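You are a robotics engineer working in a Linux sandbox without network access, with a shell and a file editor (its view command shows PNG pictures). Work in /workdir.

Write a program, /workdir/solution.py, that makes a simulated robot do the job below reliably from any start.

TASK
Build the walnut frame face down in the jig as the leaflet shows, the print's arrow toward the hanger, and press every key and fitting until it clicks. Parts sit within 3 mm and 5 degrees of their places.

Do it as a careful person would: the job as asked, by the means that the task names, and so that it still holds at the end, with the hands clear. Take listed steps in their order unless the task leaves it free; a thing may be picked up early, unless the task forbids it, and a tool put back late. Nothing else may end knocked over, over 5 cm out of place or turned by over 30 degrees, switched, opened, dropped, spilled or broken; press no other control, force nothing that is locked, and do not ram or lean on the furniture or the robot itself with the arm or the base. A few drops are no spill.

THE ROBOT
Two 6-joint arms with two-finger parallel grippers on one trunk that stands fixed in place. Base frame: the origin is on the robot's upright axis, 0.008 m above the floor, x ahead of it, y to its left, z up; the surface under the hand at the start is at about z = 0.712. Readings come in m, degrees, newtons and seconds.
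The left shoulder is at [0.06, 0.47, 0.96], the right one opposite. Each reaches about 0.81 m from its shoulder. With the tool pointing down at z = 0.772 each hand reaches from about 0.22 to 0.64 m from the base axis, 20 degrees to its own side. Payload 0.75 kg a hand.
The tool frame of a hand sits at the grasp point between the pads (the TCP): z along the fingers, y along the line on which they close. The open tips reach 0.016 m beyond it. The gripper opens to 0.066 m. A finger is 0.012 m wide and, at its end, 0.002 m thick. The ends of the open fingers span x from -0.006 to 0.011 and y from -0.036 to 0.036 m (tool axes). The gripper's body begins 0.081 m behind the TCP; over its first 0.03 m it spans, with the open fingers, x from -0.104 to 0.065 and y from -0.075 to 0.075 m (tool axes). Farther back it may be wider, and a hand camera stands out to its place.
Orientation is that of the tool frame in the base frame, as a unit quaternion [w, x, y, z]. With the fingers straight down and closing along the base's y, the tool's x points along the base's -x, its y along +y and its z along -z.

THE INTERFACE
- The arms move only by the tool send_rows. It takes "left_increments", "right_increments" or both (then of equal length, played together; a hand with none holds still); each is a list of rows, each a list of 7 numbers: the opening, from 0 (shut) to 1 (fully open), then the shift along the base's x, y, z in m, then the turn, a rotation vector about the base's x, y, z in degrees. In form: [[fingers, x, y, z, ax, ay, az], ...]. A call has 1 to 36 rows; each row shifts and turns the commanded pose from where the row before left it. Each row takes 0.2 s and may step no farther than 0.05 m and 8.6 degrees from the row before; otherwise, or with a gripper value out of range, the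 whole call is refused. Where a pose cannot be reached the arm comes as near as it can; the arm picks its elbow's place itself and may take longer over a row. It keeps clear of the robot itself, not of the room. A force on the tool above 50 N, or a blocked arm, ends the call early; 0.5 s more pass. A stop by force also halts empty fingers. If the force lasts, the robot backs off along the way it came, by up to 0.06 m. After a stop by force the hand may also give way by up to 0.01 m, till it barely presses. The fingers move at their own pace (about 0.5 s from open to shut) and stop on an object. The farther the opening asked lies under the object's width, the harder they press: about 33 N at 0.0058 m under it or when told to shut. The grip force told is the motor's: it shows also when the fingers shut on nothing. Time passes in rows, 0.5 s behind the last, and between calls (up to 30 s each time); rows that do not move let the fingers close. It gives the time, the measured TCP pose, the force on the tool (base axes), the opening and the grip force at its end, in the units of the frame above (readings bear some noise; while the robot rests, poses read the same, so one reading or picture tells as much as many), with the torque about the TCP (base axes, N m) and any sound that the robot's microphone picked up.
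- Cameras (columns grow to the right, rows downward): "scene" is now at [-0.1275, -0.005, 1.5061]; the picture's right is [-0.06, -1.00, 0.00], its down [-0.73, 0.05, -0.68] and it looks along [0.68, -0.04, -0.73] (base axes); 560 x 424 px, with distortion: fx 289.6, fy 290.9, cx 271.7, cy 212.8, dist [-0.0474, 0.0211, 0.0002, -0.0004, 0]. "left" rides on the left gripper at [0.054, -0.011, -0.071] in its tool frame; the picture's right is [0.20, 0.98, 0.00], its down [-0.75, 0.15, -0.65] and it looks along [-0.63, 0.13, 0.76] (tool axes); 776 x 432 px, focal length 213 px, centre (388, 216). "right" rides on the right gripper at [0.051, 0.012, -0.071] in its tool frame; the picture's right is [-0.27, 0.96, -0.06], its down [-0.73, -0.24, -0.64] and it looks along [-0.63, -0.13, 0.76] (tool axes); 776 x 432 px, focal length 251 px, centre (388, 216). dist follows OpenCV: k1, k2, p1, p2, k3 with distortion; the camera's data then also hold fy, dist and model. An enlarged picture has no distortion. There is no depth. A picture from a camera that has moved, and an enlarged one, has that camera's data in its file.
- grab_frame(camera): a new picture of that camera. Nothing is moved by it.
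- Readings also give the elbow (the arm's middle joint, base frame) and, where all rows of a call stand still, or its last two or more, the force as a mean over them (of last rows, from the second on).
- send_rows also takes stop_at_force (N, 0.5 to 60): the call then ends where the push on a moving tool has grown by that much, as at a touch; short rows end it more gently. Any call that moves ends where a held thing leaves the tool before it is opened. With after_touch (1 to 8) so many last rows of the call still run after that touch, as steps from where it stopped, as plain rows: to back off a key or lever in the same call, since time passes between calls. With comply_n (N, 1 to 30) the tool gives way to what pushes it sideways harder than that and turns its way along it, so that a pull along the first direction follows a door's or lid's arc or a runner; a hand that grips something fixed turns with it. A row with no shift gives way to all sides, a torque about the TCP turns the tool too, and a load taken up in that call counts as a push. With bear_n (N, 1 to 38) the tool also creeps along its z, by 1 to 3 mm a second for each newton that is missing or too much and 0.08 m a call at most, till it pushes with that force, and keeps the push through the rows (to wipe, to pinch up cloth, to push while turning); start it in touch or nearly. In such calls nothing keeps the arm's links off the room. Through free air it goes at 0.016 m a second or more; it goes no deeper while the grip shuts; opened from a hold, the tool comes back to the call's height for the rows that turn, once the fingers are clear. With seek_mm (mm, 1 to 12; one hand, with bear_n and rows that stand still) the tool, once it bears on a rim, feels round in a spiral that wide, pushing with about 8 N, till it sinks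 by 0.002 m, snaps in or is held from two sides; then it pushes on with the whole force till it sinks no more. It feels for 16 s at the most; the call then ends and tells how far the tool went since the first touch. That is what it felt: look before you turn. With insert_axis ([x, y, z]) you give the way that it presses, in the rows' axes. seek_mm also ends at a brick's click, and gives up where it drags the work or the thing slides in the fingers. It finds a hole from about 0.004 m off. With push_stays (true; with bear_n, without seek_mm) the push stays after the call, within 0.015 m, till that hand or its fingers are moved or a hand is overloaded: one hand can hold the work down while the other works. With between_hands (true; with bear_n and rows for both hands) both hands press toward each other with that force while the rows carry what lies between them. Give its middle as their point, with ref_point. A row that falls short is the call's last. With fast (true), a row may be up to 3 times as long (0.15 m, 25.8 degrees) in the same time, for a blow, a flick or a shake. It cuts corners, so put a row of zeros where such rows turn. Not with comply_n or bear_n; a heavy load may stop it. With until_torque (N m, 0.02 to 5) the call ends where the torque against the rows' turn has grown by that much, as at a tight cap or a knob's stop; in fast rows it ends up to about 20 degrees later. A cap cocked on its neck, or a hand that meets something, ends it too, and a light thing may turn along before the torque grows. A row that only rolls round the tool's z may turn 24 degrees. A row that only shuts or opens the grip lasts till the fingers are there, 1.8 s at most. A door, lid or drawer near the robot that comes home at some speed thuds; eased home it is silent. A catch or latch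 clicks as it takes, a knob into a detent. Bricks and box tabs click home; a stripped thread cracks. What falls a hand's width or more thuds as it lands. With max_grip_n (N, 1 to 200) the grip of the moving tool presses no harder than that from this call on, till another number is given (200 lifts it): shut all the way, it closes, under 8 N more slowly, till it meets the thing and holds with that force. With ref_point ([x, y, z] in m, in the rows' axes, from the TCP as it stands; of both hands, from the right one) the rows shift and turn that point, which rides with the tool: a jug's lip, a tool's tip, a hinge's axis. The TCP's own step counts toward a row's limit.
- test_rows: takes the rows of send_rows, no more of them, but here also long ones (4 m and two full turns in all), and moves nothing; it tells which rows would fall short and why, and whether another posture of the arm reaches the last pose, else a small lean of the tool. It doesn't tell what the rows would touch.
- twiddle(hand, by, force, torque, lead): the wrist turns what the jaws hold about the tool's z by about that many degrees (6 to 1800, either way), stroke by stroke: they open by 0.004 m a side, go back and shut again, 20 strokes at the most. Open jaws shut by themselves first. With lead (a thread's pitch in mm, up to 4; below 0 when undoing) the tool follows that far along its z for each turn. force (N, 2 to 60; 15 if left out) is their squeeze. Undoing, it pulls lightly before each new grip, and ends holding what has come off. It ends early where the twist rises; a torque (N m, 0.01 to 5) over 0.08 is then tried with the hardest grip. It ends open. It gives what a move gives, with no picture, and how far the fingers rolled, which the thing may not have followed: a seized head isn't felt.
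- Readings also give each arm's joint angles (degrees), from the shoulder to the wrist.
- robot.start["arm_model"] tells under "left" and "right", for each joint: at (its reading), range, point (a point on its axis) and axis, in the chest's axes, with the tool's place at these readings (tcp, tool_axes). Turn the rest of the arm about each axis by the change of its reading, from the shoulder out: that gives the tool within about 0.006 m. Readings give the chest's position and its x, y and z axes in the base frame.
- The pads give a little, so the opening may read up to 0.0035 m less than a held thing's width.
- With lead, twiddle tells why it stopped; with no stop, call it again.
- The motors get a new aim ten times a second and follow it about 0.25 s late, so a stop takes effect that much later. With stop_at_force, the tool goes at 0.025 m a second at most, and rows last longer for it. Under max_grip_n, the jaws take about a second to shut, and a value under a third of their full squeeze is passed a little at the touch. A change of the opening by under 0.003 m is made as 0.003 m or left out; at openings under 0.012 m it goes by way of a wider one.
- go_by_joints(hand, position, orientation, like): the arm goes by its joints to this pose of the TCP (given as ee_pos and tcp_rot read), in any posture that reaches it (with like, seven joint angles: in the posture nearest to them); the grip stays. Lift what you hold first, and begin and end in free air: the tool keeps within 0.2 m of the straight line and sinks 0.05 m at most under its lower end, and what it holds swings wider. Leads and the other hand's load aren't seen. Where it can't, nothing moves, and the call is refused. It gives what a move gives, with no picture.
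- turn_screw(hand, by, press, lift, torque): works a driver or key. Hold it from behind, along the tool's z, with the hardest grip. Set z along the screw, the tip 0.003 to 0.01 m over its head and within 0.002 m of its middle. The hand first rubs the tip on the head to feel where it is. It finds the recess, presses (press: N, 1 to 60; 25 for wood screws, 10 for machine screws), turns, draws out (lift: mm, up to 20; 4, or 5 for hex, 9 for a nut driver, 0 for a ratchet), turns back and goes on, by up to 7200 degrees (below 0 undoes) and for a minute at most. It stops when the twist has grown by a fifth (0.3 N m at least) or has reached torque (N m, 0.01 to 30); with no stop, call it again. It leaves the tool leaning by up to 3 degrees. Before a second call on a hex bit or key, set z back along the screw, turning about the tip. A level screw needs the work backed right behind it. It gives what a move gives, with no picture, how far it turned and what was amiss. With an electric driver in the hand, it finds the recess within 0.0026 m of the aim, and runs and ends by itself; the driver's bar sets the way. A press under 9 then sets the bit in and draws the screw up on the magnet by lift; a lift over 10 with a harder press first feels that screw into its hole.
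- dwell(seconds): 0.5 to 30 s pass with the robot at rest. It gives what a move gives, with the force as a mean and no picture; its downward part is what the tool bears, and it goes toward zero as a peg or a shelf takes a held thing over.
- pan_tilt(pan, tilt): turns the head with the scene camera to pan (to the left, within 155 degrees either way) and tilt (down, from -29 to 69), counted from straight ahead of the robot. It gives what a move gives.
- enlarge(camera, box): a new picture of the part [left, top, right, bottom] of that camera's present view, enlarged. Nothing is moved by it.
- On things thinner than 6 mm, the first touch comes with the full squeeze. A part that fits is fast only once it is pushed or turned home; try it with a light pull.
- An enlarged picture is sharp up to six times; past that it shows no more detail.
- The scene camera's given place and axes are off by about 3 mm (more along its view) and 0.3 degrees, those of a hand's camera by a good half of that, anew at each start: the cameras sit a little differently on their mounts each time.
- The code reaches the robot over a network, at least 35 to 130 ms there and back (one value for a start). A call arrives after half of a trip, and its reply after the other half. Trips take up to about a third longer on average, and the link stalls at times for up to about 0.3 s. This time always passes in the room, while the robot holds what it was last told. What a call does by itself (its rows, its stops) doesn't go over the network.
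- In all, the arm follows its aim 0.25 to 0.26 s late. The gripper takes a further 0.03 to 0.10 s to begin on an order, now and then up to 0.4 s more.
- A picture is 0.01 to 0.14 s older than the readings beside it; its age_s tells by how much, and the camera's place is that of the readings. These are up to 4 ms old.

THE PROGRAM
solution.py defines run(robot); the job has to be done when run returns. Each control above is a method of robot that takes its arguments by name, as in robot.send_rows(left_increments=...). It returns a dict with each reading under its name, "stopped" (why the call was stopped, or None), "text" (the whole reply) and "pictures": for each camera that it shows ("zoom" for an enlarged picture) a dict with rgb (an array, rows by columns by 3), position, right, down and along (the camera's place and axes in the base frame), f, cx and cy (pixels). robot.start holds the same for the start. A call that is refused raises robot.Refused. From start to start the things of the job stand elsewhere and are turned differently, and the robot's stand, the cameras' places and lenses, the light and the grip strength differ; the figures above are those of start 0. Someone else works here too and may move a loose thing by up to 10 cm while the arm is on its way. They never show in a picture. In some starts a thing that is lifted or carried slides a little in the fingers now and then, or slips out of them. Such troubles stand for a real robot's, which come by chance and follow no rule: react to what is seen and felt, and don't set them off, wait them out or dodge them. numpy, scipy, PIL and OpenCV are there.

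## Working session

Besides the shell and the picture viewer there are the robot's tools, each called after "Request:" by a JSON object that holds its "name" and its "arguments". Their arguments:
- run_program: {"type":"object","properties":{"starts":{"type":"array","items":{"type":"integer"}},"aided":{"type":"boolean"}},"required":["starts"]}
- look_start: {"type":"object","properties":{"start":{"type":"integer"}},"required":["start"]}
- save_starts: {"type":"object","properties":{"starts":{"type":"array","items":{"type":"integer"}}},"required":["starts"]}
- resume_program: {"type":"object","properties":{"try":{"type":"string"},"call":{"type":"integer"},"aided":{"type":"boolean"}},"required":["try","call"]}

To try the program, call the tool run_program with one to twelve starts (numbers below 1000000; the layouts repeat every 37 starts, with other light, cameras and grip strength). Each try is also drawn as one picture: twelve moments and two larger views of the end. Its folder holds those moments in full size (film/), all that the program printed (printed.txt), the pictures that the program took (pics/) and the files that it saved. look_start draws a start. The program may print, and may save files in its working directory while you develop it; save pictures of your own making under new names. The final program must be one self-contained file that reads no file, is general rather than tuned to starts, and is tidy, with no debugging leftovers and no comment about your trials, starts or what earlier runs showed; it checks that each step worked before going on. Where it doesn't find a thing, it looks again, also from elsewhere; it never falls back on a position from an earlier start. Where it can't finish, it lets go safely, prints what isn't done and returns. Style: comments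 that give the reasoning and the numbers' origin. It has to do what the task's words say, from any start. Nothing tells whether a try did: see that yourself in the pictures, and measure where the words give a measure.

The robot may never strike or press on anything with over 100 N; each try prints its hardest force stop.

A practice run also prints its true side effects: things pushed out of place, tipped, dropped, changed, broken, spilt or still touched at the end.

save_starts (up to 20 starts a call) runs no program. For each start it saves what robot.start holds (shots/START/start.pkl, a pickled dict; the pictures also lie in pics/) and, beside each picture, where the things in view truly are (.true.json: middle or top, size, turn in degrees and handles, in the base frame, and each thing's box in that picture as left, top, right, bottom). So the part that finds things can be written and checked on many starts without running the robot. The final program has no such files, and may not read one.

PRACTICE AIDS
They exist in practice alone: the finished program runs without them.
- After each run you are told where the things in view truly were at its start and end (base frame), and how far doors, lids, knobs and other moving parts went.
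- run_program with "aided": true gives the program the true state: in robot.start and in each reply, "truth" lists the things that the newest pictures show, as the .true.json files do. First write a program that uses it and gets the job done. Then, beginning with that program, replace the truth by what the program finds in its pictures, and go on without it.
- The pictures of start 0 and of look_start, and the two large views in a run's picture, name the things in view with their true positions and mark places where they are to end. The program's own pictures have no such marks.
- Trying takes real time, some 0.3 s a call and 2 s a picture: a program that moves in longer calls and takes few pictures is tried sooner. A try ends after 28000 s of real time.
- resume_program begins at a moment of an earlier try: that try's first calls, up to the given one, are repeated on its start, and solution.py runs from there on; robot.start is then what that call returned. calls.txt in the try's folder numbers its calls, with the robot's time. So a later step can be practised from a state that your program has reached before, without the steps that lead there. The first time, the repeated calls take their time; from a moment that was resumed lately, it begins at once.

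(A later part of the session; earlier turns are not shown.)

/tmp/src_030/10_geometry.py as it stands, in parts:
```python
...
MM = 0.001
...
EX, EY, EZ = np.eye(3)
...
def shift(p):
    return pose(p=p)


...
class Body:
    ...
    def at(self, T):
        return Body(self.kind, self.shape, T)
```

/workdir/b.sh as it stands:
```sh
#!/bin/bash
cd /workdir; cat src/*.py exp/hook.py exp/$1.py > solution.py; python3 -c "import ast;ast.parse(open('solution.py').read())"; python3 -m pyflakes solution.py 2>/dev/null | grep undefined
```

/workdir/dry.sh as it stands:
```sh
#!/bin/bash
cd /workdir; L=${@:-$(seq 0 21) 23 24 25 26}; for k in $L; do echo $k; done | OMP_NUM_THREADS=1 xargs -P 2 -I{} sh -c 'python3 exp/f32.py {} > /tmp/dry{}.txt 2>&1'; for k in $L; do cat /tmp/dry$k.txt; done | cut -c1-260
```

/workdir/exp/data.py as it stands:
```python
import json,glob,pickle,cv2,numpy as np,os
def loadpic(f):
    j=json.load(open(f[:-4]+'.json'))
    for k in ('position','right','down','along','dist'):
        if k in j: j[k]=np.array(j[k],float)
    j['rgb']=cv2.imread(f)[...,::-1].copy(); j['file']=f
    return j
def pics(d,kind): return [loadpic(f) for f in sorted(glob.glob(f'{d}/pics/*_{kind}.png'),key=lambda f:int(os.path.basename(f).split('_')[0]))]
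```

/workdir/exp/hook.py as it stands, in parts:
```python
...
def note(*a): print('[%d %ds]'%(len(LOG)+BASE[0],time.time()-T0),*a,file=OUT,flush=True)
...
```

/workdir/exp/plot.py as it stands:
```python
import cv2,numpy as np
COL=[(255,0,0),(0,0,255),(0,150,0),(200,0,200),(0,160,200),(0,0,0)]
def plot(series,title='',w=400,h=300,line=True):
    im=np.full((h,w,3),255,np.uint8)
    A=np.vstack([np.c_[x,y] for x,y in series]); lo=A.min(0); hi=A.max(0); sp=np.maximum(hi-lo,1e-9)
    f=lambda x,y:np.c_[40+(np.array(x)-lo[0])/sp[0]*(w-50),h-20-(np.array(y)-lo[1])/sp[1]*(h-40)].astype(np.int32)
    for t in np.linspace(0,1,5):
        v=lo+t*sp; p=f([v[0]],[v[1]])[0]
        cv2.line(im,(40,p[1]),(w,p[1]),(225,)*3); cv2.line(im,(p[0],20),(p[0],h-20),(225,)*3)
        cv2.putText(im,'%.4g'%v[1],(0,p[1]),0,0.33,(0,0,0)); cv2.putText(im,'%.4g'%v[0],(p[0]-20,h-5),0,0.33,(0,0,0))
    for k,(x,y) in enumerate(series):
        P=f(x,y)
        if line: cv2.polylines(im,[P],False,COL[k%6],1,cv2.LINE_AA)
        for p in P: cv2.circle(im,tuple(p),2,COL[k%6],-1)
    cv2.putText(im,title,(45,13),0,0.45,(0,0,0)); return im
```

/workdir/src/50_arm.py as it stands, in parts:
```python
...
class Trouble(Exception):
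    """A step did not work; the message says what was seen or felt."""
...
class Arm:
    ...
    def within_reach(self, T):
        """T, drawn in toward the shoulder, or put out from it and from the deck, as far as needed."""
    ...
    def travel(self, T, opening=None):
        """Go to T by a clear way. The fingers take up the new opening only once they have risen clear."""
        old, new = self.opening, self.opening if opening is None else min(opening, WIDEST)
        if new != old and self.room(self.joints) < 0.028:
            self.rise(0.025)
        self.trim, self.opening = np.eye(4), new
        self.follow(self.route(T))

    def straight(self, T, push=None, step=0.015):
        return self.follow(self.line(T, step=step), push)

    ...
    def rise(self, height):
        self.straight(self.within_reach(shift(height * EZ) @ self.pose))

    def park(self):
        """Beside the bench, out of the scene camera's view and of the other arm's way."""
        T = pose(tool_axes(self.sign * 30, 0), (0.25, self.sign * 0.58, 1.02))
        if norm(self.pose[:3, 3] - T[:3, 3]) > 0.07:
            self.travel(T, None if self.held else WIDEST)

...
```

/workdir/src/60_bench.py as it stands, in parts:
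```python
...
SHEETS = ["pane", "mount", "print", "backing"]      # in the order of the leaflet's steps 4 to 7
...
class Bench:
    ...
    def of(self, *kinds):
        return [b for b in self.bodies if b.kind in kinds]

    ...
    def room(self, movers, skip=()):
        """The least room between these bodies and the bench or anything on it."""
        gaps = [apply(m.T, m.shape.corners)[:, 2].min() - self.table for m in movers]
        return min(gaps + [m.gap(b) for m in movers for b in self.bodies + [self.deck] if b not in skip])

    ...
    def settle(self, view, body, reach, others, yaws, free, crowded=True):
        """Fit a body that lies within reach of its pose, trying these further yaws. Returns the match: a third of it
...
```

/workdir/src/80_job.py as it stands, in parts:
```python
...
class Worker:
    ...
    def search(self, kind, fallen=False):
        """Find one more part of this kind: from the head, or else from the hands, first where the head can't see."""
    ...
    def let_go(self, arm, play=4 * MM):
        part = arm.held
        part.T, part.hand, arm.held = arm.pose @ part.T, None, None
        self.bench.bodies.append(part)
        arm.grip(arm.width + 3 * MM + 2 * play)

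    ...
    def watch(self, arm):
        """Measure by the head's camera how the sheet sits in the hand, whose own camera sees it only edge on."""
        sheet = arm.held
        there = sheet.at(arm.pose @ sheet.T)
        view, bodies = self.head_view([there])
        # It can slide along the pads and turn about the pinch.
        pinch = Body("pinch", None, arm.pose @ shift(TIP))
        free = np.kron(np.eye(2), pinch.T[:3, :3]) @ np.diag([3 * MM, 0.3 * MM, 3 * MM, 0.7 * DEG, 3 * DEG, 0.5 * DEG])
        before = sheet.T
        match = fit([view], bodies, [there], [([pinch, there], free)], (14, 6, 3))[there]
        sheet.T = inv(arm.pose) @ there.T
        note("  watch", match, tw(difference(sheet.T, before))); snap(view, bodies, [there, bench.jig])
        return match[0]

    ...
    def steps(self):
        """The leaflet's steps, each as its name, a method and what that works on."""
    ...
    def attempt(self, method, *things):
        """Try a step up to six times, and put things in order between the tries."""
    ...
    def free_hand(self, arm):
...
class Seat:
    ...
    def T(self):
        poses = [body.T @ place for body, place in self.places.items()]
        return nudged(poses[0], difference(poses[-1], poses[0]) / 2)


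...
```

```bash
cd /workdir && cat src/50_arm.py
```

```text
# ---------------------------------------------------------------------------------------------
# One arm. Paths are planned by the joints and sent as rows of the commanded pose.
# ---------------------------------------------------------------------------------------------

WIDEST = 0.066
DOWN = np.diag([-1.0, 1, -1])
TIP = np.array([3.85, 0, 16]) * MM      # the middle of the fingertips' edges, in the tool frame
CORNER = np.array([8.3, 0, 16]) * MM    # the end of these edges that is lower when the tool leans forward


class Trouble(Exception):
    """A step did not work; the message says what was seen or felt."""


class Link:
    """Passes calls to the robot; keeps the newest readings, and the seats that were in work when a click was heard."""

    def __init__(self, robot):
        self.robot, self.readings, self.seat, self.clicked = robot, robot.start, None, []

    def call(self, name, **arguments):
        try:
            reply = getattr(self.robot, name)(**arguments)
        except self.robot.Refused as refusal:
            raise Trouble(f"{name} was refused: {refusal}") from refusal
        if "left_ee_pos" in reply:
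            self.readings = reply
        if any(word in str(reply.get("heard")) for word in ("snap", "click")):
            self.clicked.append(self.seat)
        return reply

    def picture(self, camera, box=None):
        if box is None:
            return self.call("grab_frame", camera=camera)["pictures"][camera]
        return self.call("enlarge", camera=camera, box=[int(round(b)) for b in box])["pictures"]["zoom"]


class Arm:
    # Friction stops each joint short of its command by this much, whichever way it turns, and
    # its load holds it off by the sag. Both were read from the joints in slow moves.
    PLAY = np.radians([0.13, 1.1, 0.32, 0.25, 0.25, 0.25])
    SAG = np.radians([0, 1.5, 0.37, 0, 0, 0])
    STIFFNESS = np.array([4.3, 4.3, 4.3, 2.5, 2.5, 2.5]) / DEG      # N m for each radian held off the command

    def __init__(self, link, bench, side):
        start = link.robot.start
        self.link, self.bench, self.side, self.sign = link, bench, side, 1 if side == "left" else -1
        self.nominal = self.chain = Chain(start, side)      # as the motors tell it, and as it truly is
        self.trim = np.eye(4)                               # what a look has added at this posture
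        self.shoulder = self.nominal.points[1]
        self.lens = start["pictures"][side]
        self.mount = inv(read_pose(start, side)) @ camera_pose(self.lens)
        self.command, self.samples = self.joints - self.SAG, 0
        self.opening = WIDEST
        self.held = None

    def reading(self, name):
        return np.array(self.link.readings[f"{self.side}_{name}"])

    @property
    def width(self):
        return float(self.reading("grip_width"))

    @property
    def joints(self):
        """The joint readings, refined to agree with the tool's pose, which is told more finely."""
        rough = np.radians(self.reading("joint angles"))[JOINTS]
        fine = self.nominal.solve(read_pose(self.link.readings, self.side), rough)
        return rough if fine is None or np.abs(fine - rough).max() > 1.5 * DEG else fine

    @property
    def pose(self):
        return self.trim @ self.chain.tool(self.joints)

    # ----- planning

    def allowed(self, q):
        """Within the joints' ranges, with elbow and wrist bent enough for rows to steer them."""
        margin = np.radians([5, 2, 12, 8, 8, 4])
        return q is not None and (q > self.chain.low + margin).all() and (q < self.chain.high - margin).all() and q[4] > 12 * DEG

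    def reach(self, T):
        """The joint angles, elbow up and wrist bent downward, that put the tool at T, or None."""
        out = apply(T, -0.2 * EZ) - self.chain.points[1]        # the wrist lies 0.2 m behind the TCP
        if not 0.15 < norm(out[:2]) < norm(out) + 1e-9 < 0.606:
            return None
        azimuth, fold = math.atan2(out[1], out[0]), math.acos(norm(out) / 0.606)
        rise = math.asin(out[2] / norm(out))
        # Upper arm and forearm are equally long; the upper arm rises at 78.8 degrees at reading 0.
        q = np.array([-self.sign * azimuth, 78.8 * DEG - rise - fold, 11.2 * DEG + 2 * fold, 0, 0, 0])
        _, _, axes = self.chain.links(q)
        ahead = -self.sign * axes[3]
        q[4] = math.acos(np.clip(ahead @ T[:3, 2], -1, 1))
        q[3] = math.atan2(cross(axes[4], cross(ahead, T[:3, 2])) @ axes[3], axes[4] @ cross(ahead, T[:3, 2]))
        q[5] = -self.sign * yaw_of(inv(self.chain.tool(q)) @ T)
        q = self.chain.solve(T, q)
        if q is not None:
            q[5] = wrap(q[5])
        return q if self.allowed(q) else None

    def within_reach(self, T):
        """T, drawn in toward the shoulder, or put out from it and from the deck, as far as needed."""
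        out = (T[:3, 3] - self.shoulder) * (1, 1, 0)
        way = -unit(out) * (norm(out) > 0.45) + EX * (T[0, 3] < 0.35 or norm(out) <= 0.45)
        for pull in np.arange(0, 0.3, 0.01):
            q = self.reach(shift(way * pull) @ T)
            if q is not None and self.deck_room(q) > 5 * MM:
                return shift(way * pull) @ T
        raise Trouble(f"a pose is out of the {self.side} arm's reach")

    def room(self, q, skip=()):
        """The room around the hand, its load and the forearm at these joint angles."""
        T, joints, _ = self.chain.links(q)
        movers = [hand_at(T, max(self.opening, self.width))] + ([self.held.at(T @ self.held.T)] if self.held else [])
        return min(self.bench.room(movers, skip), self.forearm_room(joints), self.deck_room(q))

    def deck_room(self, q):
        """The robot judges its distance from the deck by the readings, not by where the hand truly is."""
        return hand_at(self.nominal.tool(q), WIDEST).gap(self.bench.deck)

    def forearm_room(self, joints):
        points = np.linspace(joints[2], joints[4], 12)      # its axis; it is 0.04 m in radius at most
        return min((b.distance(points, 0.07).min() for b in self.bench.bodies), default=0.07) - 0.04

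    def line(self, T, q=None, step=0.015):
        """Joint angles along the straight way to T, from q or from where the arm is."""
        q = self.joints if q is None else q
        start = self.chain.tool(q)
        change = difference(inv(self.trim) @ T, start)
        path = []
        for share in np.linspace(0, 1, 2 + int(max(norm(change[:3]) / step, norm(change[3:]) / (7 * DEG))))[1:]:
            q = self.chain.solve(nudged(start, share * change), q)
            if q is None or (q < self.chain.low).any() or (q > self.chain.high).any():
                raise Trouble(f"a straight move is out of the {self.side} arm's reach")
            path.append(q)
        return path

    def is_clear(self, path, margin):
        for a, b in zip(path, path[1:]):
            count = 2 + int(np.abs(b - a) @ (0.7, 0.7, 0.45, 0.25, 0.25, 0.12) / 0.035)     # lever arms in m
            if any(self.room(q) < margin for q in np.linspace(a, b, count)[1:]):
                return False
        return True

    def route(self, T):
        """Up, across and down to T, as low as leaves 2 cm of room on the way across."""
        here, goal = self.joints, self.reach(T)
        if goal is None:
            raise Trouble(f"a pose is out of the {self.side} arm's reach")

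        def climb(q, height, pull):
            P = self.chain.tool(q)
            rise = max(0.02, self.bench.table + height - P[2, 3])
            path = [q]
            for up, inward in ((rise / 2, 0), (rise, 0)) + ((rise, pull),) * (pull > 0):
                way = EZ * up + unit((self.shoulder - P[:3, 3]) * (1, 1, 0)) * inward
                path += self.line(self.within_reach(shift(way) @ P), path[-1], 0.038)
            return path

        # Where the wrist has far to turn, a long load swings low, and the shoulder has to lift it farther.
        for (pull, arch), height in itertools.product(((0, 0), (0.12, 0), (0, 15), (0, 30)), np.arange(0.06, 0.43, 0.04)):
            try:
                up, down = climb(here, height, pull), climb(goal, height, pull)
            except Trouble:
                continue
            for path in (up, down) if arch else ():
                path.append(path[-1] - np.eye(6)[1] * arch * DEG)
            if self.is_clear([up[-1], down[-1]], 0.02) and all(self.is_clear(p, min(0.006, self.room(p[0]) - MM)) for p in (up, down)):
                return up[1:] + down[::-1]
        raise Trouble(f"the {self.side} arm has no clear way")

    # ----- moving

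    def rows(self, commands, step):
        """Rows that take the command through these joint angles, by straight lines in joint space."""
        rows, T = [], self.nominal.tool(self.command)
        for goal in commands:
            start = self.command
            speed = np.array([self.nominal.jacobian(q)[1] @ (goal - start) for q in np.linspace(start, goal, 5)])
            n = 1 + int(max(norm(speed[:, :3]).max() / step, norm(speed[:, 3:]).max() / (8.2 * DEG)))
            for q in np.linspace(start, goal, n + 1)[1:]:
                T, before = self.nominal.tool(q), T
                change = difference(T, before)
                rows.append([self.opening / WIDEST, *change[:3].tolist(), *(change[3:] / DEG).tolist()])
            self.command = goal
        return rows

    def still(self, count):
        return [[self.opening / WIDEST, 0, 0, 0, 0, 0, 0]] * count

    def send(self, rows, **options):
        for first in range(0, len(rows), 36):
            reply = self.link.call("send_rows", **{self.side + "_increments": rows[first:first + 36]}, **options)
            if reply["stopped"]:
                break
        return reply

    def follow(self, path, push=None, step=0.04):
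        """Move the joints through path, leading each by its play so that it comes to rest on the goal.
        With push (N, base axes) the tool is taken to be in touch with something, and bears on it so."""
        before, command, commands = self.joints, self.command, []
        load = 0 if push is None else self.jacobian(TIP)[:3].T @ push / self.STIFFNESS
        for goal in path:
            # A joint that is within 0.2 mm of its goal is best left well inside its play.
            way = np.sign(goal - before) * (np.abs(goal - before) > np.radians([0.02, 0.02, 0.03, 0.06, 0.06, 0.3]))
            way[1] = way[1] or (0.75 if push is None else 1)
            lead = way * self.PLAY - self.SAG + load
            if np.abs(before + lead - command).max() > DEG:
                commands.append(command + 0.9 * (before + lead - command))      # first take up the play
            command, before = goal + lead, goal
            commands.append(command)
        rows = self.rows(commands, step)
        reply = self.send(rows + self.still(1))
        if reply["stopped"] or "out of reach" in reply["text"]:
            self.command, self.samples = self.joints - self.SAG, 0
            raise Trouble(f"the {self.side} arm was stopped: {reply['stopped'] or 'out of reach'}")
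        if push is None:
            # What is missed is partly jitter, and partly stays at this posture: take the mean over the moves.
            self.samples = 1 if len(rows) > 8 else self.samples + 1
            missed = np.clip(before - self.joints, -4 * DEG, 4 * DEG) * (1, way[1] == 1, 1, 1, 1, 1)
            self.command = self.command - missed / min(self.samples + 0.3, 3)
        return reply

    def travel(self, T, opening=None):
        """Go to T by a clear way. The fingers take up the new opening only once they have risen clear."""
        old, new = self.opening, self.opening if opening is None else min(opening, WIDEST)
        if new != old and self.room(self.joints) < 0.028:
            self.rise(0.025)
        self.trim, self.opening = np.eye(4), new
        self.follow(self.route(T))

    def straight(self, T, push=None, step=0.015):
        return self.follow(self.line(T, step=step), push)

    def through(self, poses):
        """Slowly through these poses, in light touch with something."""
        path = [self.joints]
        for T in poses:
            path += self.line(T, path[-1], 0.006)
        self.follow(path[1:], 0 * EZ)

    def jacobian(self, point):
        here, J = self.chain.jacobian(self.joints)
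        J[:3] += cross(J[3:].T, here[:3, :3] @ point).T
        return J

    def miss(self, T, point):
        """How far a point of the tool frame is from where the pose T would put it."""
        return difference(T @ shift(point), self.pose @ shift(point))

    def small_step(self, twist, point):
        """The joints' turns for a small move, which gives up some tilt and height rather than cross the shoulder's play."""
        W = 1 / np.diag(spread(0.2, 0.6, 0.6, 0.25))
        A, b = np.r_[self.jacobian(point) * W[:, None], np.eye(6) / (1.5 * DEG)], np.r_[W * twist, np.zeros(6)]
        step = np.linalg.lstsq(A, b)[0]
        if step[1] < 0 or twist[2] >= 0:
            step = np.insert(np.linalg.lstsq(np.delete(A, 1, 1), b)[0], 1, 0)
        return step

    def lower_to(self, T, point=TIP, within=1.5 * MM, tries=2):
        """Come down on T through free air; returns what is still missed."""
        self.straight(T)
        for _ in range(tries):
            miss = self.miss(T, point)
            if norm(miss[:2]) < within and miss[2] > -1.5 * MM:
                break
            self.follow([self.joints + self.small_step(miss, point)])
        return self.miss(T, point)

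    def rub(self, offsets, force, point=TIP):
        """Bear down with this force and slide through these level offsets from where the tool is."""
        q = self.joints
        return self.follow([q + self.small_step(np.r_[offset[:2], 0, 0, 0, 0], point) for offset in offsets], -force * EZ)

    def rise(self, height):
        self.straight(self.within_reach(shift(height * EZ) @ self.pose))

    def park(self):
        """Beside the bench, out of the scene camera's view and of the other arm's way."""
        T = pose(tool_axes(self.sign * 30, 0), (0.25, self.sign * 0.58, 1.02))
        if norm(self.pose[:3, 3] - T[:3, 3]) > 0.07:
            self.travel(T, None if self.held else WIDEST)

    def grip(self, opening, **options):
        self.opening = float(np.clip(opening, 0, WIDEST))
        self.send(self.still(3), **options)
        return self.width

    # ----- seeing

    def look(self, at=None, radius=0.03):
        """A picture by the hand's camera: all of its view, or enlarged about a point."""
        box = None
        if at is not None:
            whole = View(self.lens, self.pose, self.mount)
            ring = whole.project(at + radius * np.r_[np.eye(3), -np.eye(3)])
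            half = whole.size * np.clip((np.ptp(ring, axis=0) / whole.size).max(), 0.2, 1) / 2
            middle = np.clip((ring.min(0) + ring.max(0)) / 2, half, whole.size - half)
            box = np.r_[middle - half, middle + half]
        return View(self.link.picture(self.side, box), self.pose, self.mount, self.side)

    def look_sharply(self):
        """All of the hand camera's view, from four enlarged tiles."""
        size = View(self.lens).size
        view = stitched([self.link.picture(self.side, np.r_[corner, np.add(corner, 0.52)] * np.tile(size, 2))
                         for corner in itertools.product((0, 0.48), repeat=2)])
        view.T, view.mount, view.hand = self.pose, self.mount, self.side
        return view

    def riders(self):
        """What moves with the camera and shows in its pictures: the fingers, then any load."""
        return [Body("fingers", finger_shape(self.width), np.eye(4), self.side)] + ([self.held] if self.held else [])


def hand_at(T, opening, oversize=5):
    return Body("hand", hand_shape(round(opening, 3), oversize), T)


def tool_axes(heading, lean, roll=0.0, sway=0.0):
    """Fingers down, leaning so that they point toward heading, swayed to its left and rolled (degrees)."""
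    return rot(EZ * heading * DEG) @ rot(EX * sway * DEG) @ rot(-EY * lean * DEG) @ DOWN @ rot(EZ * roll * DEG)
```

```bash
cd /workdir && sed -i 's/snap(view, bodies, \[there, bench.jig\])/snap(view, bodies, [there, self.bench.jig])/' src/80_job.py && sed -i 's/do cat \/tmp\/dry$k.txt; done | cut -c1-260/do head -6 \/tmp\/dry$k.txt; done | cut -c1-200 | head -90/' dry.sh && ./b.sh e15; ./dry.sh 0 20
```

```text
0  hard button [ 722. -295.] (0, 40, 0, 5) span+0 cost 4 cramp 6
0 calls 689 rows 3840 takes 17 38s
20  hard key [ 341. -376.] (90, 19, 0, 8.5) span+6 cost 10 cramp 6
20 calls 692 rows 3899 takes 18 76s
```

```bash
cd /workdir && ./dry.sh $(seq 1 19) 21 23 24 25 26
```

```text
1  slide 49
1  hard key [ 715. -385.] (0, -27, 0, 8.5) span+4 cost 9 cramp 6
1 calls 713 rows 3940 takes 16 38s
2 calls 660 rows 3443 takes 16 27s
3 calls 689 rows 3822 takes 18 33s
4 calls 694 rows 3790 takes 19 37s
5 calls 668 rows 3429 takes 17 32s
6 calls 718 rows 4082 takes 21 37s
7 calls 688 rows 3774 takes 18 36s
8 calls 699 rows 4025 takes 18 34s
9 calls 690 rows 3735 takes 19 37s
10 calls 678 rows 3502 takes 18 32s
11 calls 660 rows 3393 takes 16 29s
12 calls 690 rows 3604 takes 19 56s
13  slide -46
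13  hard key [608. -86.] (0, 34, 0, 8.5) span+4 cost 11 cramp 1
13 calls 688 rows 3465 takes 16 31s
14 calls 709 rows 4129 takes 20 40s
15 calls 687 rows 3813 takes 18 41s
16  hard long [662. 416.] (0, -27, 25, 17) span+2 cost 9 cramp 0
16 calls 666 rows 3534 takes 16 30s
17  slide -49
17 calls 697 rows 3541 takes 17 55s
18  hard key [ 564. -103.] (0, 0, 0, 8.5) span+4 cost 9 cramp 1
18 calls 643 rows 3152 takes 15 28s
19 setting the buffers on [0.5  0.04] [ 827. -157.] 80_job: 325, in insert 80_job: 241, in fetch 80_job: 233, in plan_leg dev.Trouble: no hand can bring the buffer to its place
19 calls 662 rows 3693 takes 18 40s
21 calls 678 rows 3752 takes 17 33s
23 calls 652 rows 3264 takes 16 31s
24  slide -51
24  hard key [ 668. -244.] (0, -10, 0, 8.5) span+8 cost 13 cramp 0
24 calls 746 rows 4239 takes 19 46s
25 calls 668 rows 3536 takes 17 31s
26 calls 644 rows 3140 takes 15 30s
```

```bash
cd /workdir && cat src/75_grasps.py; sed -n '/^class Bench/,$p' src/60_bench.py
```

```text
# ---------------------------------------------------------------------------------------------
# Grasps. The jig lies at the edge of both arms' reach, so the tool has to lean there, and a part
# must be taken with the lean that it will be set down with. The fingers always close level.
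# ---------------------------------------------------------------------------------------------

# For each kind: the turns (degrees) that leave it the same; the twist that closing fingers take out;
# the places along it (mm); and the ways to span it: heading, width, the fingertips' y and z, and a cost.
MOULDING = ((0,), 10, (0, 25, -25, 45, -45, 60, -60), [(h, *span) for h in (0, 180) for span in ((30, 15, 6.5, 0), (24, 12, 17, 2))])
HOLDS = {"long": MOULDING, "short": MOULDING,
         "key": ((0, 180), 34, (0,), ((0, 8.8, 0, 8.5, 0), (90, 13.6, 0, 8.5, 1.5))),
         "hanger": ((0,), 20, (0,), [(h, 44 if h % 180 else 12, 0, 5, h % 180 / 60) for h in (0, 90, 180, 270)]),
         "button": (range(0, 360, 15), 0, (0,), ((0, 24, 0, 5, 0),)),
         "buffer": (range(0, 360, 15), 0, (0,), ((0, 15, 0, 5, 0),))}
LEANS = (-40, -34, -27, -19, -10, 0, 10, 19, 27, 34, 40, 46)      # below 0, the camera is on the upper side


BITE = 12       # how far (mm) the fingers reach over a sheet's edge; the mount's border is 21 wide


class Grasp:
    """The tool's pose T in a part's frame, from its axes R and the fingertips' place."""

    def __init__(self, R, tip, width, cost, label=""):
        self.T, self.width, self.cost, self.label = pose(R, tip - R @ TIP), width, cost, label

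    @functools.lru_cache(maxsize=64)
    def askew(self, twist, sway):
        pinch = shift(apply(self.T, TIP))
        return pinch @ turn(EZ * twist * DEG) @ turn(cross(self.T[:3, 1], EZ) * sway * DEG) @ inv(pinch) @ self.T


def grasps_of(bench, kind):
    _, _, places, spans = HOLDS[kind]
    return [Grasp(tool_axes(heading, lean), bench.mm(along, y, z), bench.mm(width), cost + ((lean + 4) / 25) ** 2 + (along / 35) ** 2, (heading, lean, along, z))
            for (heading, width, y, z, cost), lean, along in itertools.product(spans, LEANS, places)]


def turning_grasps(bench, part):
    """About the part's middle and from all sides: two of them that lean opposite ways turn it over."""
    return [Grasp(R, part.shape.centre + depth * MM * R[:, 2], bench.mm(width), 2 - depth, (heading, lean, depth))
            for (heading, width, *_), lean, depth in itertools.product(HOLDS[part.kind][3], range(-180, 180, 15), (1, -1.5))
            for R in [tool_axes(heading, lean)]]


def sheet_grasps(bench, edge):
    """By its faces, at the top (1) or bottom (-1) edge; off the middle, to stay clear of the moulding's stud."""
    grasps = []
    for flip, slant, along in itertools.product((1, -1), (0, 15, -15, 30, -30), (25, -25)):
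        y, z = flip * EZ, rot(EZ * slant * DEG) @ (-edge * EX)
        tip = bench.mm(edge * (DIM["sheet_x"] - BITE), along, DIM["sheet_z"] / 2)
        grasps.append(Grasp(np.c_[cross(y, z), y, z], tip, bench.mm(DIM["sheet_z"]), (slant / 25) ** 2, (flip, slant, along)))
    return grasps


class Stance:
    """An arm's tool in a grasp of a part that is at place. The fingers may come at it askew by a twist and
    a sway (degrees), which they take out as they close."""

    def __init__(self, arm, grasp, part, place, cost, twist=0, sway=0):
        self.arm, self.grasp, self.part, self.place, self.T = arm, grasp, part, place, place @ grasp.askew(twist, sway)
        self.span = grasp.width + 0.012 * (abs(twist) + abs(sway)) * DEG        # a finger is 0.012 m wide
        # A stretched arm is soft and steers badly; at 0.606 m from the shoulder, the wrist is at its end.
        stretch = math.dist(self.T[:3, 3] - 0.2 * self.T[:3, 2], arm.chain.points[1])
        cost, possible = cost + grasp.cost + 2 * bool(twist) + (twist / 14) ** 2 + 3 * bool(sway), stretch < 0.598
        if part.kind in LOOSE:      # the fingers must point downward, and neither may pass over the part
            cost += (self.T[2, 1] / (10 * DEG)) ** 2
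            possible = possible and self.T[2, 2] < -0.5 and grasp.width * abs(sway) * DEG < 6 * MM
        self.cost = cost + (max(0, stretch - 0.52) / 0.037) ** 2 if possible else math.inf

    def play(self):
        """How far each finger can stand off the part; 0 if the stance is not possible, with 6 mm of reach in hand."""
        arm, q = self.arm, self.arm.reach(self.T)
        if q is None or abs(q[5]) > 170 * DEG or arm.reach(shift(6 * MM * unit(self.T[:3, 3] - arm.shoulder)) @ self.T) is None:
            return 0
        if arm.forearm_room(arm.chain.links(q)[1]) < 5 * MM or arm.deck_room(q) < 3 * MM:
            return 0
        for play, oversize, cramp in ((7 * MM, 5, 0), (3 * MM, 5, 1), (3 * MM, 0.5, 6)):
            self.cramp = cramp + 30 * (abs(q[5]) > 152 * DEG)       # the wrist should have some roll left for corrections
            hands = (hand_at(shift(h * EZ) @ self.T, self.span + 2 * play, oversize) for h in (0, 0.02))
            if all(arm.bench.room([hand], skip=[self.part]) > min(1.5, 1.5 * oversize) * MM for hand in hands):
                return play
        return 0


def stances(arms, grasps, part, places, skews=((0, 0),)):
    """For each arm and grasp, the stances within reach at these places (cost, pose), cheapest first."""
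    places = [(cost, place @ turn(EZ * yaw * DEG)) for cost, place in places for yaw in HOLDS.get(part.kind, [(0,)])[0]]
    found = {}
    for arm, grasp in itertools.product(arms, grasps):
        options = (Stance(arm, grasp, part, place, cost, *skew) for cost, place in places for skew in skews)
        found[arm, grasp] = sorted((s for s in options if s.cost < math.inf), key=lambda s: s.cost)
    return found


def best_pair(takes, leaves, limit=math.inf):
    """(cost, stance, stance) for taking and leaving with one arm and grasp; only (limit,) if none costs less."""
    best = (limit,)
    both = [(a, leaves[key]) for key, a in takes.items() if a and leaves.get(key)]
    for firsts, seconds in sorted(both, key=lambda pair: pair[0][0].cost + pair[1][0].cost):
        a = next((s for s in firsts if s.cost + seconds[0].cost < best[0] and s.play), None)
        b = a and next((s for s in seconds if s.cost + a.cost < best[0] and s.play), None)
        if b:
            best = min(best, (a.cost + b.cost + a.cramp + max(0, b.cramp - 1), a, b), key=lambda pair: pair[0])
    return best


def free_spots(bench, part, faces=(UPRIGHT,)):
    """Places (cost, pose) at which the part can rest for a while: on the empty jig, or on the table before it."""
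    spots = [(x, y, -DIM["plate_z"]) for x in (-160, -190) for y in (0, 50, -50, 100, -100)]
    spots += [(x, y, -DIM["plate_z"]) for x in (-120, -60, -170) for y in (210, -210, 280, -280, 350, -350)]
    if part.kind in ("long", "short"):
        spots = [(x, y, 0) for x in (-20, 0) for y in (0, 25, -25)] + spots
    yaws = (45, 135, 0, 90) if part.kind == "key" else range(0, 360, 360 if part.kind in ROUND else 30)
    turns = [turn(EZ * yaw * DEG) @ resting(part.shape, face) for face in faces for yaw in (yaws if face == UPRIGHT else range(45, 360, 90))]
    places = []
    for spot, T in itertools.product(spots, turns):
        T = bench.jig.T @ shift(bench.mm(*spot)) @ T
        there, lifted = part.at(T), part.at(shift(8 * MM * EZ) @ T)
        clear = lifted.gap(bench.jig) > 7 * MM and all(there.gap(b) > 0.012 for b in bench.bodies if b not in (part, bench.jig))
        if clear and bench.on_table(apply(T, part.shape.corners), 0.012).all():
            places.append((0.2 * len(places) / len(turns), T))      # they come in the order of preference
    return places


def flipped(shape):
    """The turn that stands a shape on its head; a key is the same either way up."""
    return shift(shape.centre) @ turn(EX * math.pi) @ shift(-shape.centre)


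def as_held(arm, places):
    """The best stance, or None, in which the arm can bring its load to one of these places without a new grasp."""
    tool = inv(arm.held.T)
    options = stances([arm], [Grasp(tool[:3, :3], apply(tool, TIP), arm.width, 0)], arm.held, places)
    return (*best_pair(options, options), None)[1]


def next_leg(arms, part, places):
    """How to take the part and where to carry it: to one of its places, or else to a spot from which another
    grasp or the other arm can. Returns the cost, the stances to take and to leave it, and whether it is then there."""
    bench, twist = arms[0].bench, HOLDS[part.kind][1]
    tipped, usual = tilt_of(part.T) > 45 * DEG, grasps_of(bench, part.kind)
    grasps = usual + turning_grasps(bench, part) * tipped
    skews = list(itertools.product({0, twist / 2, -twist / 2, twist, -twist}, (0, 10, -10, 20, -20)))
    takes = stances(arms, grasps, part, [(0, part.T)] + [(0, part.T @ flipped(part.shape))] * (tipped and part.kind == "key"), skews)
    leaves = stances(arms, usual, part, places)
    least = [best_pair(s, s)[0] / 2 for s in (takes, leaves)]
    best, stops = (*best_pair(takes, leaves), True), []
    for cost, spot in free_spots(bench, part, (UPRIGHT, *FACES[part.kind] * tipped)):
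        detour = 4 + cost       # the cost of a second grasp
        if best[0] <= sum(least) + detour:
            return best
        stops.append(stances(arms, grasps, part, [(0, spot)]))
        first = best_pair(takes, stops[-1], best[0] - detour - least[1])
        second = best_pair(stops[-1], leaves, best[0] - detour - first[0]) if first[1:] else ()
        if second[1:]:
            best = (first[0] + second[0] + detour, *first[1:], False)
    if best[0] == math.inf:     # then by way of two spots
        lasts = [stop for stop in stops if best_pair(stop, leaves)[1:]]
        for stop in stops:
            first = best_pair(takes, stop, best[0] - 20)
            if first[1:] and any(best_pair(stop, last)[1:] for last in lasts):
                best = (first[0] + 20, *first[1:], False)
    return best
class Bench:
    def __init__(self):
        self.scale, self.table = 1.0, 0.72      # both only a first guess, until the arms have measured them
        self.bodies = []
        self.jig = self.rack = None
        # The robot's own deck, with the margin that test_rows shows the arms to keep from it.
        self.deck = Body("deck", Shape([Solid(box((0, 0.179), (-0.65, 0.65), (0.79, 0.85)), "unknown")], 0.01), np.eye(4))

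    def make(self, kind, T):
        return Body(kind, make_shape(kind, self.scale), T)

    def of(self, *kinds):
        return [b for b in self.bodies if b.kind in kinds]

    def mm(self, *values):
        """Kit millimetres in metres."""
        return np.array(values, float).squeeze() * self.scale * MM

    def room(self, movers, skip=()):
        """The least room between these bodies and the bench or anything on it."""
        gaps = [apply(m.T, m.shape.corners)[:, 2].min() - self.table for m in movers]
        return min(gaps + [m.gap(b) for m in movers for b in self.bodies + [self.deck] if b not in skip])

    def on_table(self, points, margin=-0.005):
        """The table's near and right edges are 0.235 and 0.47 m from the jig's middle; the kit ends 0.52 m to its left."""
        local = apply(inv(self.jig.T), points)[..., :2]
        return ((local - margin > (-0.235, -0.47)) & (local < (0.33, 0.55))).all(-1)

    def rescale(self, factor):
        """Make everything larger about the jig's middle."""
        origin = self.jig.T[:3, 3].copy()
        self.scale *= factor
        self.table = origin[2] + factor * (self.table - origin[2])
        for body in self.of("jig", "rack", *LOOSE, *SHEETS):
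            body.T = shift((factor - 1) * (body.T[:3, 3] - origin)) @ body.T
            body.shape = make_shape(body.kind, self.scale)

    def table_look(self, view, others=()):
        """The colour of the bare table in this view."""
        chart = Chart(view, (0.47, 0), (0.22, 0.45), self.table, 0.01)
        bare = chart.seen.ravel() & (view.cast(self.bodies + list(others), view.project(chart.points.reshape(-1, 3)))[1] == TABLE)
        return np.median(chart.looks.reshape(-1, 3)[bare if bare.sum() > 10 else slice(None)], 0)

    def settle(self, view, body, reach, others, yaws, free, crowded=True):
        """Fit a body that lies within reach of its pose, trying these further yaws. Returns the match: a third of it
        for the edges that show, and two thirds for how the body stands out."""
        bodies = [b for b in self.bodies if b is not body] + [body, *others]
        middle, T0, tries = body.middle, body.T, []
        pixels = view.f / norm(middle - view.camera[:3, 3])
        for yaw in yaws:
            body.T = shift(middle) @ turn(EZ * yaw * DEG) @ shift(-middle) @ T0
            moves = [slide(view, [Edges(view, body, bodies if crowded or others else [body])], reach * pixels, max(1, round(pixels * 0.7 * MM)))]
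            if len(yaws) == 1:
                moves.append(standout(view, body, bodies, reach))
            tries += [(score, shift(view.on_plane(view.project(middle) + move, middle[2]) - middle) @ body.T) for move, score in moves]
        results = []
        for _, body.T in sorted(tries, key=lambda t: -t[0])[:3]:
            share, count = fit([view], bodies, [body], [([body], free)], (max(5, pixels * 3 * MM), max(3, pixels * 1.2 * MM), 3))[body]
            results.append(((share * count / (count + 3) + 2 * standout(view, body, bodies)[1]) / 3, body.T))
        match, body.T = max(results, key=lambda r: r[0])
        return match

    def overlaps(self, body):
        points = apply(body.T, np.r_[body.shape.points, [s.centre for s in body.shape.solids]])
        return any(b.distance(points).min() < -2.5 * MM or norm(b.middle - body.middle) < 9 * MM for b in self.bodies)

    def shows(self, view, body, others):
        """Whether the body lies on the table, mostly in sight, and has its material's colour there."""
        points = apply(body.T, body.shape.centre + 0.75 * (body.shape.probes - body.shape.centre))
        uv = view.project(points)
        seen = view.inside(uv) & (view.cast([b for b in self.bodies if b.kind != "pane"] + list(others), uv)[0] > view.cast([body], uv)[0])
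        alike = like(opponent(view.sample(uv[None]))[0], STAMPS[body.kind][0], self.table_look(view, others))
        return self.on_table(points).all() and seen.mean() > 0.45 and alike[seen].mean() > 0.3

    def floor(self, x, y):
        """The height that a fallen thing would lie at here: the highest top within 4 mm."""
        column = np.c_[np.tile((x, y), (110, 1)), self.table + np.arange(110) * 0.5 * MM]
        solid = np.min([b.distance(column) for b in self.bodies], 0) < 4.25 * MM
        return (column[solid, 2] - 4 * MM).max(initial=self.table)

    def stamped(self, view, kind, level, others):
        """Where the kind's colour fills its outline, if it lies at this level: poses under its middle."""
        material, height, outline = STAMPS[kind]
        middle, half = (view.T[:2, 3], (0.35, 0.35)) if view.hand else (apply(self.jig.T, (0.05, 0.04, 0))[:2], (0.36, 0.56))
        chart, centre = Chart(view, middle, half, level + self.mm(height)), make_shape(kind, self.scale).centre
        likeness = chart.like(material, self.table_look(view, others)) * self.on_table(chart.points)
        yaws = {"long": range(0, 360, 4), "short": range(0, 360, 4), "hanger": range(0, 180, 10)}.get(kind, (0,))
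        for _, x, y, yaw in chart.matches(likeness, self.mm(*outline), np.radians(yaws), 60):
            point = apply(flat(x, y, level, yaw), centre)
            known = view.cast([b for b in self.bodies if b.kind != "pane"] + list(others), view.project([point]))[0][0]
            if known > apply(inv(view.camera), point)[2]:
                yield flat(*point[:2], level, yaw)

    def seek(self, view, kind, count, others=(), fallen=False):
        """Add up to count parts of a kind that show in the view and are not known yet; returns them.
        One that has fallen may lie on any face, and on top of other things."""
        spots, faces, free, scored = self.stamped(view, kind, self.table, others), [UPRIGHT], spread(4, 0.3, 0, 8), []
        shape = make_shape(kind, self.scale)
        if fallen:
            spots = [T for level in np.arange(5) * 0.01 for T in self.stamped(view, kind, self.table + level, others)]
            spots = [shift(rise * EZ) @ T for T in spots for rise in [self.floor(*T[:2, 3]) - T[2, 3]] if abs(rise) < 6 * MM]
            faces, free = [UPRIGHT, *FACES[kind]], spread(4, 0.04 * shape.radius / MM, 4, 8)
        for T, face in itertools.product(spots, faces):
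            if not any(score > 0.9 and b.distance([T[:3, 3]])[0] < 3 * MM for score, b in scored):
                step = 180 if kind in ("long", "short", "hanger") else 360 if kind in ROUND and face[0] != 90 else 15
                body = self.make(kind, T @ resting(shape, face))
                scored.append((self.settle(view, body, 7 * MM, others, range(0, 180 if kind == "key" else 360, step), free, fallen), body))
        found = []
        for score, body in sorted(scored, key=lambda s: -s[0]):
            # A short moulding fills 78 % of a long one's outline.
            if score > (0.8 if kind == "long" else ENOUGH) and len(found) < count and not self.overlaps(body) and self.shows(view, body, others):
                self.bodies.append(body)
                found.append(body)
        return found

    def survey(self, view):
        """Find the jig, the leaflet, the rack with its sheets, and the loose parts in the scene's picture."""
        table = self.table_look(view)

        def stamp(kind, middle, half, yaws, sizes, bare=0):
            material, height, outline = STAMPS[kind]
            chart = Chart(view, middle, half, self.table + height * MM, 3 * MM)
            likeness = chart.like(material, table) - bare * chart.like("table", table)
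            found = sum((chart.matches(likeness, np.array(outline) * size * MM, np.radians(yaws), 1) for size in sizes), [])
            if not found:
                raise Trouble(f"the {kind} was not seen")
            return [flat(x, y, self.table + height * MM, yaw) for _, x, y, yaw in found]

        jigs = [self.make("jig", T) for T in stamp("jig", (0.5, 0), (0.3, 0.4), range(-30, 31, 3), (0.88, 0.94, 1, 1.06, 1.12))]
        shares = [fit([view], [jig], [jig], [([jig], spread(30, 50, 0, 3))], (30, 20, 12, 6, 3))[jig][0] for jig in jigs]
        if max(shares) < 0.6:
            raise Trouble("the jig's edges were not seen")
        self.jig = jigs[np.argmax(shares)]
        # One picture can't tell a larger jig from a nearer one: set it on the table and scale it.
        eye, seen = view.camera[:3, 3], self.jig.T[:3, 3]
        self.scale = (eye[2] - self.table) / (eye[2] - seen[2] + DIM["plate_z"] * MM)
        self.jig = self.make("jig", pose(self.jig.T[:3, :3], eye + (seen - eye) * self.scale))
        # The leaflet is an A3 board that leans back by 30 degrees; its foot is a white strip behind bare table.
        wedge = np.r_[box((0, 0.15), (-0.21, 0.21), (0,)), box((0.15,), (-0.21, 0.21), (0.26,))]
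        leaflet = stamp("leaflet", apply(self.jig.T, 0.2 * EX), (0.12, 0.35), range(-21, 22), (1,), 2)[0]
        self.bodies = [self.jig, Body("leaflet", Shape([Solid(wedge, "white")], 0.01), leaflet)]
        self.find_rack(view, table)
        self.find_dispenser(view, table)
        for kind, count in LOOSE.items():
            self.seek(view, kind, count)

    def sheet_in_slot(self, kind, aside=0.0, lean=3.2 * DEG):
        """A sheet on its long edge, leaning back against its rail; the backing's studs face the robot."""
        toward = -1 if kind == "backing" else 1
        foot = self.mm((SHEETS.index(kind) - 1.5) * DIM["slot"] - 0.5, 0, DIM["rack_z"]) + aside * EY
        upright = pose(np.c_[EZ, -toward * EY, toward * EX], self.mm(-1.5 * toward, 0, DIM["sheet_x"]))
        return self.make(kind, self.rack.T @ pose(rot(EY * lean), foot) @ upright)

    def hanging(self, kind, aside):
        """Places, with their costs, by which a sheet in the rack is gripped. Where the arm is too short to come
        down upright, it leans, and the sheet hinges between the fingertips."""
        upright, hinge = self.sheet_in_slot(kind, aside, 0).T, shift(self.mm(DIM["sheet_x"] - BITE, 0, DIM["sheet_z"] / 2))
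        axis = upright[:3, :3].T @ self.rack.T[:3, 1]
        return [(lean / 2.5, upright @ hinge @ turn(-axis * lean * DEG) @ inv(hinge)) for lean in range(0, 25, 3)]

    def find_rack(self, view, table):
        """The rack is found by its front rail, which stands clear, and then fitted together with its sheets."""
        chart = Chart(view, (0.5, 0), (0.3, 0.55), self.table + self.mm(12), 3 * MM)
        likeness = chart.like("ply", table) * (self.jig.distance(chart.points.reshape(-1, 3)) > 0.015).reshape(chart.seen.shape)
        tries = []
        for _, x, y, yaw in chart.matches(likeness, self.mm((-8, -75), (8, -75), (8, 75), (-8, 75)), [yaw_of(self.jig.T)], 6):
            self.rack = self.make("rack", flat(x, y, self.table, yaw) @ shift(self.mm(66, 0, 0)))
            group = [self.rack] + [self.sheet_in_slot(kind) for kind in SHEETS]
            move, middle = slide(view, [Edges(view, b, group) for b in group], 30)[0], self.rack.middle
            for body in group:
                body.T = shift(view.on_plane(view.project(middle) + move, middle[2]) - middle) @ body.T
            match = fit([view], self.bodies + group, group, [(group, spread(5, 0.5, 0, 1))], (10, 4, 3))
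            tries.append((np.mean([share for share, _ in match.values()]), group))
        match, group = max(tries, key=lambda t: t[0], default=(0, None))
        if match < 0.5:
            raise Trouble("the rack with its four sheets was not seen")
        self.rack = group[0]
        self.bodies += group

    def find_dispenser(self, view, table):
        """The blue-grey label dispenser to the left of the kit becomes a block to keep away from."""
        chart = Chart(view, (0.5, 0.56), (0.18, 0.18), self.table, 4 * MM)
        bright, red, yellow = np.moveaxis(chart.looks - table, 2, 0)
        dark = (bright < 0) & (red - yellow > 0.05) & (chart.like("walnut", table) == 0) & chart.seen
        count, labels, stats, _ = cv2.connectedComponentsWithStats(cv2.morphologyEx(dark.astype(np.uint8), cv2.MORPH_OPEN, np.ones((9, 9))))
        if count > 1:
            spots = chart.points[labels == 1 + stats[1:, cv2.CC_STAT_AREA].argmax()]
            foot = spots[spots[:, 1] < spots[:, 1].min() + 0.03]
            block = box((foot[:, 0].min(), foot[:, 0].max()), foot[:, 1].min() + np.array([0.005, 0.12]), (0, 0.085))
            self.bodies.append(Body("dispenser", Shape([Solid(block, "unknown")], 0.01), shift(self.table * EZ)))

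    def sides(self):
        """Where the mouldings belong, going round: far, left, near, right."""
        return [self.jig.T @ turn(EZ * k * 90 * DEG) @ flat(self.mm(DIM["long" if k % 2 else "short"] / 2), 0, 0, 90 * DEG) for k in range(4)]
```

```bash
cd /workdir && ./rep <<'EOF'
@@@ 60
                scored.append((self.settle(view, body, 7 * MM, others, range(0, 180 if kind == "key" else 360, step), free, fallen), body))
===
                match = self.settle(view, body, 7 * MM, others, range(0, 180 if kind == "key" else 360, step), free, fallen)
                # One picture hardly tells a part's height, and most parts lie on the bare table.
                scored.append((match - 0.05 * (T[2, 3] > self.table + 3 * MM), body))
@@@ 80
        self.astray = None      # a part that was lost, and the arm that lost it
===
        self.astray = None      # a part that was lost, and the arm that lost it
        self.shunned = []       # parts that no hand could get at
@@@ 80
        if best[0] == math.inf:
            raise Trouble(f"no hand can bring the {part.kind} to its place")
===
        if best[0] == math.inf:
            self.shunned.append(part)
            raise Trouble(f"no hand can bring the {part.kind} to its place")
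@@@ 80
        loose = [b for b in self.bench.of(kind) if b not in self.mounted] or self.search(kind)
===
        loose = [b for b in self.bench.of(kind) if b not in self.mounted]
        loose = [b for b in loose if b not in self.shunned] or self.search(kind) or loose
@@@ 80
            except Trouble as trouble:
                note("TROUBLE", trouble)
===
            except MISHAPS as trouble:
                note("TROUBLE", trouble); isinstance(trouble, Trouble) or note(traceback.format_exc()[-600:])
@@@ 80
        if arm.room(arm.joints) < 0.02:
            arm.rise(0.03)
===
        if arm.room(arm.joints) < 0.02:
            arm.rise(0.03)

    def withdraw(self):
        """Put down what is still held, and take the hands clear. A sheet goes back to its slot or onto the frame."""
        for arm in self.arms:
            with contextlib.suppress(*MISHAPS):
                self.free_hand(arm)
            with contextlib.suppress(*MISHAPS):
                if arm.held and arm.held.kind in SHEETS:
                    rest = self.sheet_way[-1 if self.sheet_way[-1].arm is arm else 0].T
                    arm.travel(arm.within_reach(shift(0.03 * EZ) @ rest))
                    arm.straight(rest, -EZ, 0.006)
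        for arm in self.arms * 2:       # one may be in the other's way
            with contextlib.suppress(*MISHAPS):
                if arm.held:
                    arm.straight(shift(-EZ * self.bench.room([arm.held.at(arm.pose @ arm.held.T)])) @ arm.pose, -EZ, 0.006)
                    self.let_go(arm, 0.012)
                arm.park()
@@@ 50
class Link:
===
# A picture that shows next to nothing leaves a fit with empty or singular arrays.
MISHAPS = (Trouble, ValueError, IndexError, ZeroDivisionError, cv2.error)


class Link:
EOF
cat > src/90_run.py <<'EOF'


def run(robot):
    worker, step = Worker(robot), "finding the kit"
    try:
        worker.attempt(worker.prepare)
        for step, method, thing in worker.steps():
            worker.attempt(method, thing)
        print("The frame is built, and every key and fitting has clicked.")
    except MISHAPS as trouble:
        print(f"Not done: {step}, and all that follows it on the leaflet ({trouble}).")
    finally:
        worker.withdraw()
EOF
head -30 src/10_geometry.py; grep -n "def gap" -A14 src/10_geometry.py; cat exp/dev.py; cat o.sh
```

```text
import copy
import functools
import itertools
import math

import cv2
import numpy as np
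from scipy.optimize import least_squares
from scipy.spatial import ConvexHull

MM = 0.001
DEG = math.pi / 180
EX, EY, EZ = np.eye(3)


# ---------------------------------------------------------------------------------------------
# Geometry. A pose is a 4 x 4 matrix; lengths are in metres and angles in radians.
# ---------------------------------------------------------------------------------------------

def norm(v):
    return np.linalg.norm(v, axis=-1)


def unit(v):
    v = np.asarray(v, float)
    return v / np.maximum(norm(v), 1e-12)[..., None]


def wrap(angle, period=2 * math.pi):
    return (angle + period / 2) % period - period / 2
154:    def gap(self, other, limit=0.03):
155-        """The room between two bodies, up to limit."""
156-        if norm(self.middle - other.middle) > self.shape.radius + other.shape.radius + limit:
157-            return limit
158-        return min(a.distance(apply(b.T, b.shape.probes), limit).min() for a, b in ((self, other), (other, self)))
159-
160-    def at(self, T):
161-        return Body(self.kind, self.shape, T)
import sys,glob,os,time,pickle,json
sys.path.insert(0,'/workdir/exp'); sys.path.insert(0,'/workdir')
for _f in sorted(glob.glob('/workdir/src/*.py')): exec(compile(open(_f).read(),_f,'exec'))
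from data import loadpic,pics
from mont import mont
from plot import plot
np.set_printoptions(precision=2,suppress=True,linewidth=200)
def draw(view,bodies,used=None,k=1,text='',gamma=0.65):
    im=(255*(view.rgb[...,::-1]/255.)**gamma).astype(np.uint8).copy()
    if k!=1: im=cv2.resize(im,None,fx=k,fy=k,interpolation=cv2.INTER_CUBIC)
    for b in used or bodies:
        e=Edges(view,b,bodies)
        if not len(e): continue
        e.measure(3)
        for p,s in zip(e.uv,e.support()):
            cv2.circle(im,tuple(np.round(((p+.5)*k-.5)*16).astype(int)),10,(0,255,0) if s>0.3 else (0,0,255),-1,cv2.LINE_AA,4)
    cv2.putText(im,text,(3,14),0,0.5,(0,255,255)); return im
def tw(t): return np.r_[t[:3]/MM,t[3:]/DEG]
def logpics(d):
    L=pickle.load(open(d+'/log.pkl','rb'))
    F=sorted([f for f in glob.glob(d+'/pics/*.png') if not os.path.basename(f).startswith('000')],key=lambda f:int(os.path.basename(f).split('_')[0]))
    G=[l for l in L if l['name'] in('grab_frame','enlarge')]
    for l,f in zip(G,F[-len(G):]): l['file']=f; l['cam']=l['kw']['camera']
    return G
from scipy.spatial import cKDTree
def refine(items,names,maker,reach=4,prior=2.0):
    """items: (views, body, bodies, basis, arg) with the body's own pose free by basis. One Gauss-Newton step on DIM."""
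    H=np.eye(len(names))/prior**2; g=np.zeros(len(names)); cache={}
    for views,body,bodies,basis,arg in items:
        if arg not in cache:
            P=maker(arg); dP=[]
            key=lambda S:np.c_[S.points,np.abs(S.directions)*1e-3]
            for n in names:
                DIM[n]+=0.005; Q=maker(arg); DIM[n]-=0.005
                d,i=cKDTree(key(Q)).query(key(P)); D=(Q.points[i]-P.points)/0.005; D[d>5e-5]=0; dP.append(D)
            cache[arg]=P,np.array(dP)
        body.shape,dP=cache[arg]; A=[];B=[];O=[];M=[]
        for v in views:
            e=Edges(v,body,bodies)
            if not len(e): continue
            e.measure(reach); T=v.outer(body)@body.T
            A.append(np.einsum('nj,knj->nk',e.gradient()@T[:3,:3],dP[:,e.index])); B.append(e.jacobian(v.outer(body),body.T)@basis); O.append(e.offset); M.append(e.merit)
        if not A: continue
        A,B,O,M=map(np.concatenate,(A,B,O,M)); w=M*np.exp(-.5*(O/(reach*0.5))**2); t=w.sum(1); r=(w*O).sum(1)/(t+1e-9); w=t/(t+.25)/(3+len(t)/50)/0.5**2
        Bi=np.linalg.inv((B.T*w)@B+np.eye(B.shape[1])); AB=(A.T*w)@B
        H+=(A.T*w)@A-AB@Bi@AB.T; g+=(A.T*w)@r-AB@Bi@((B.T*w)@r)
    C=np.linalg.inv(H); d=C@g
    for n,x in zip(names,d): DIM[n]+=x
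    cache={}
    for views,body,bodies,basis,arg in items:
        if arg not in cache: cache[arg]=maker(arg)
        body.shape=cache[arg]
    return ' '.join('%s=%.2f(%.2f)'%(n,DIM[n],s) for n,s in zip(names,np.sqrt(np.diag(C))))
KIND={'long moulding':'long','short moulding':'short','dovetail key':'key','retaining button':'button','wall buffer':'buffer','sawtooth hanger':'hanger'}
def truth_bodies(T,s=None):
    s=s or [t for t in T if t['name']=='long moulding'][0]['size'][0]/0.228; S={}; out=[]
    for t in T:
        k=KIND.get(t['name'])
        if not k: continue
        if k not in S: S[k]=make_shape(k,s)
        P=flat(*t['centre'],t['yaw']*DEG)@shift(-S[k].centre); b=Body(k,S[k],P); b.truth=t; out.append(b)
    return out,s
def crop(view,bodies,b,size=180,pad=1.25,at=None,rad=None,text='',raw=False):
    X=b.middle if at is None else at; c=view.project(X) if b.hand is None else view.pixels(apply(view.outer(b),X)); Z=apply(view.outer(b),X)[2]
    r=(rad or b.shape.radius)*pad*view.f/Z; k=size/2/r
    M=np.array([[k,0,size/2-.5-k*c[0]],[0,k,size/2-.5-k*c[1]]])
    im=cv2.warpAffine((255*(view.rgb[...,::-1]/255.)**0.65).astype(np.uint8),M,(size,size),flags=cv2.INTER_CUBIC)
    if not raw:
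      for bb in ([b] if at is None else bodies):
        e=Edges(view,bb,bodies)
        if len(e):
            e.measure(3)
            for p,s in zip(e.uv@M[:,:2].T+M[:,2],e.support()): cv2.circle(im,tuple(np.round(p*16).astype(int)),12,(0,255,0) if s>0.3 else (0,0,255),-1,cv2.LINE_AA,4)
    cv2.putText(im,text,(2,11),0,0.38,(0,255,255)); return im
#!/bin/bash
sed -E 's/ +/ /g; s/\[ /[/g; s/ \]/]/g; s/([0-9])\. /\1 /g; s/([0-9])\.\]/\1]/g; s/File "solution.py", //g' /workdir/runs/$1/out.txt
```

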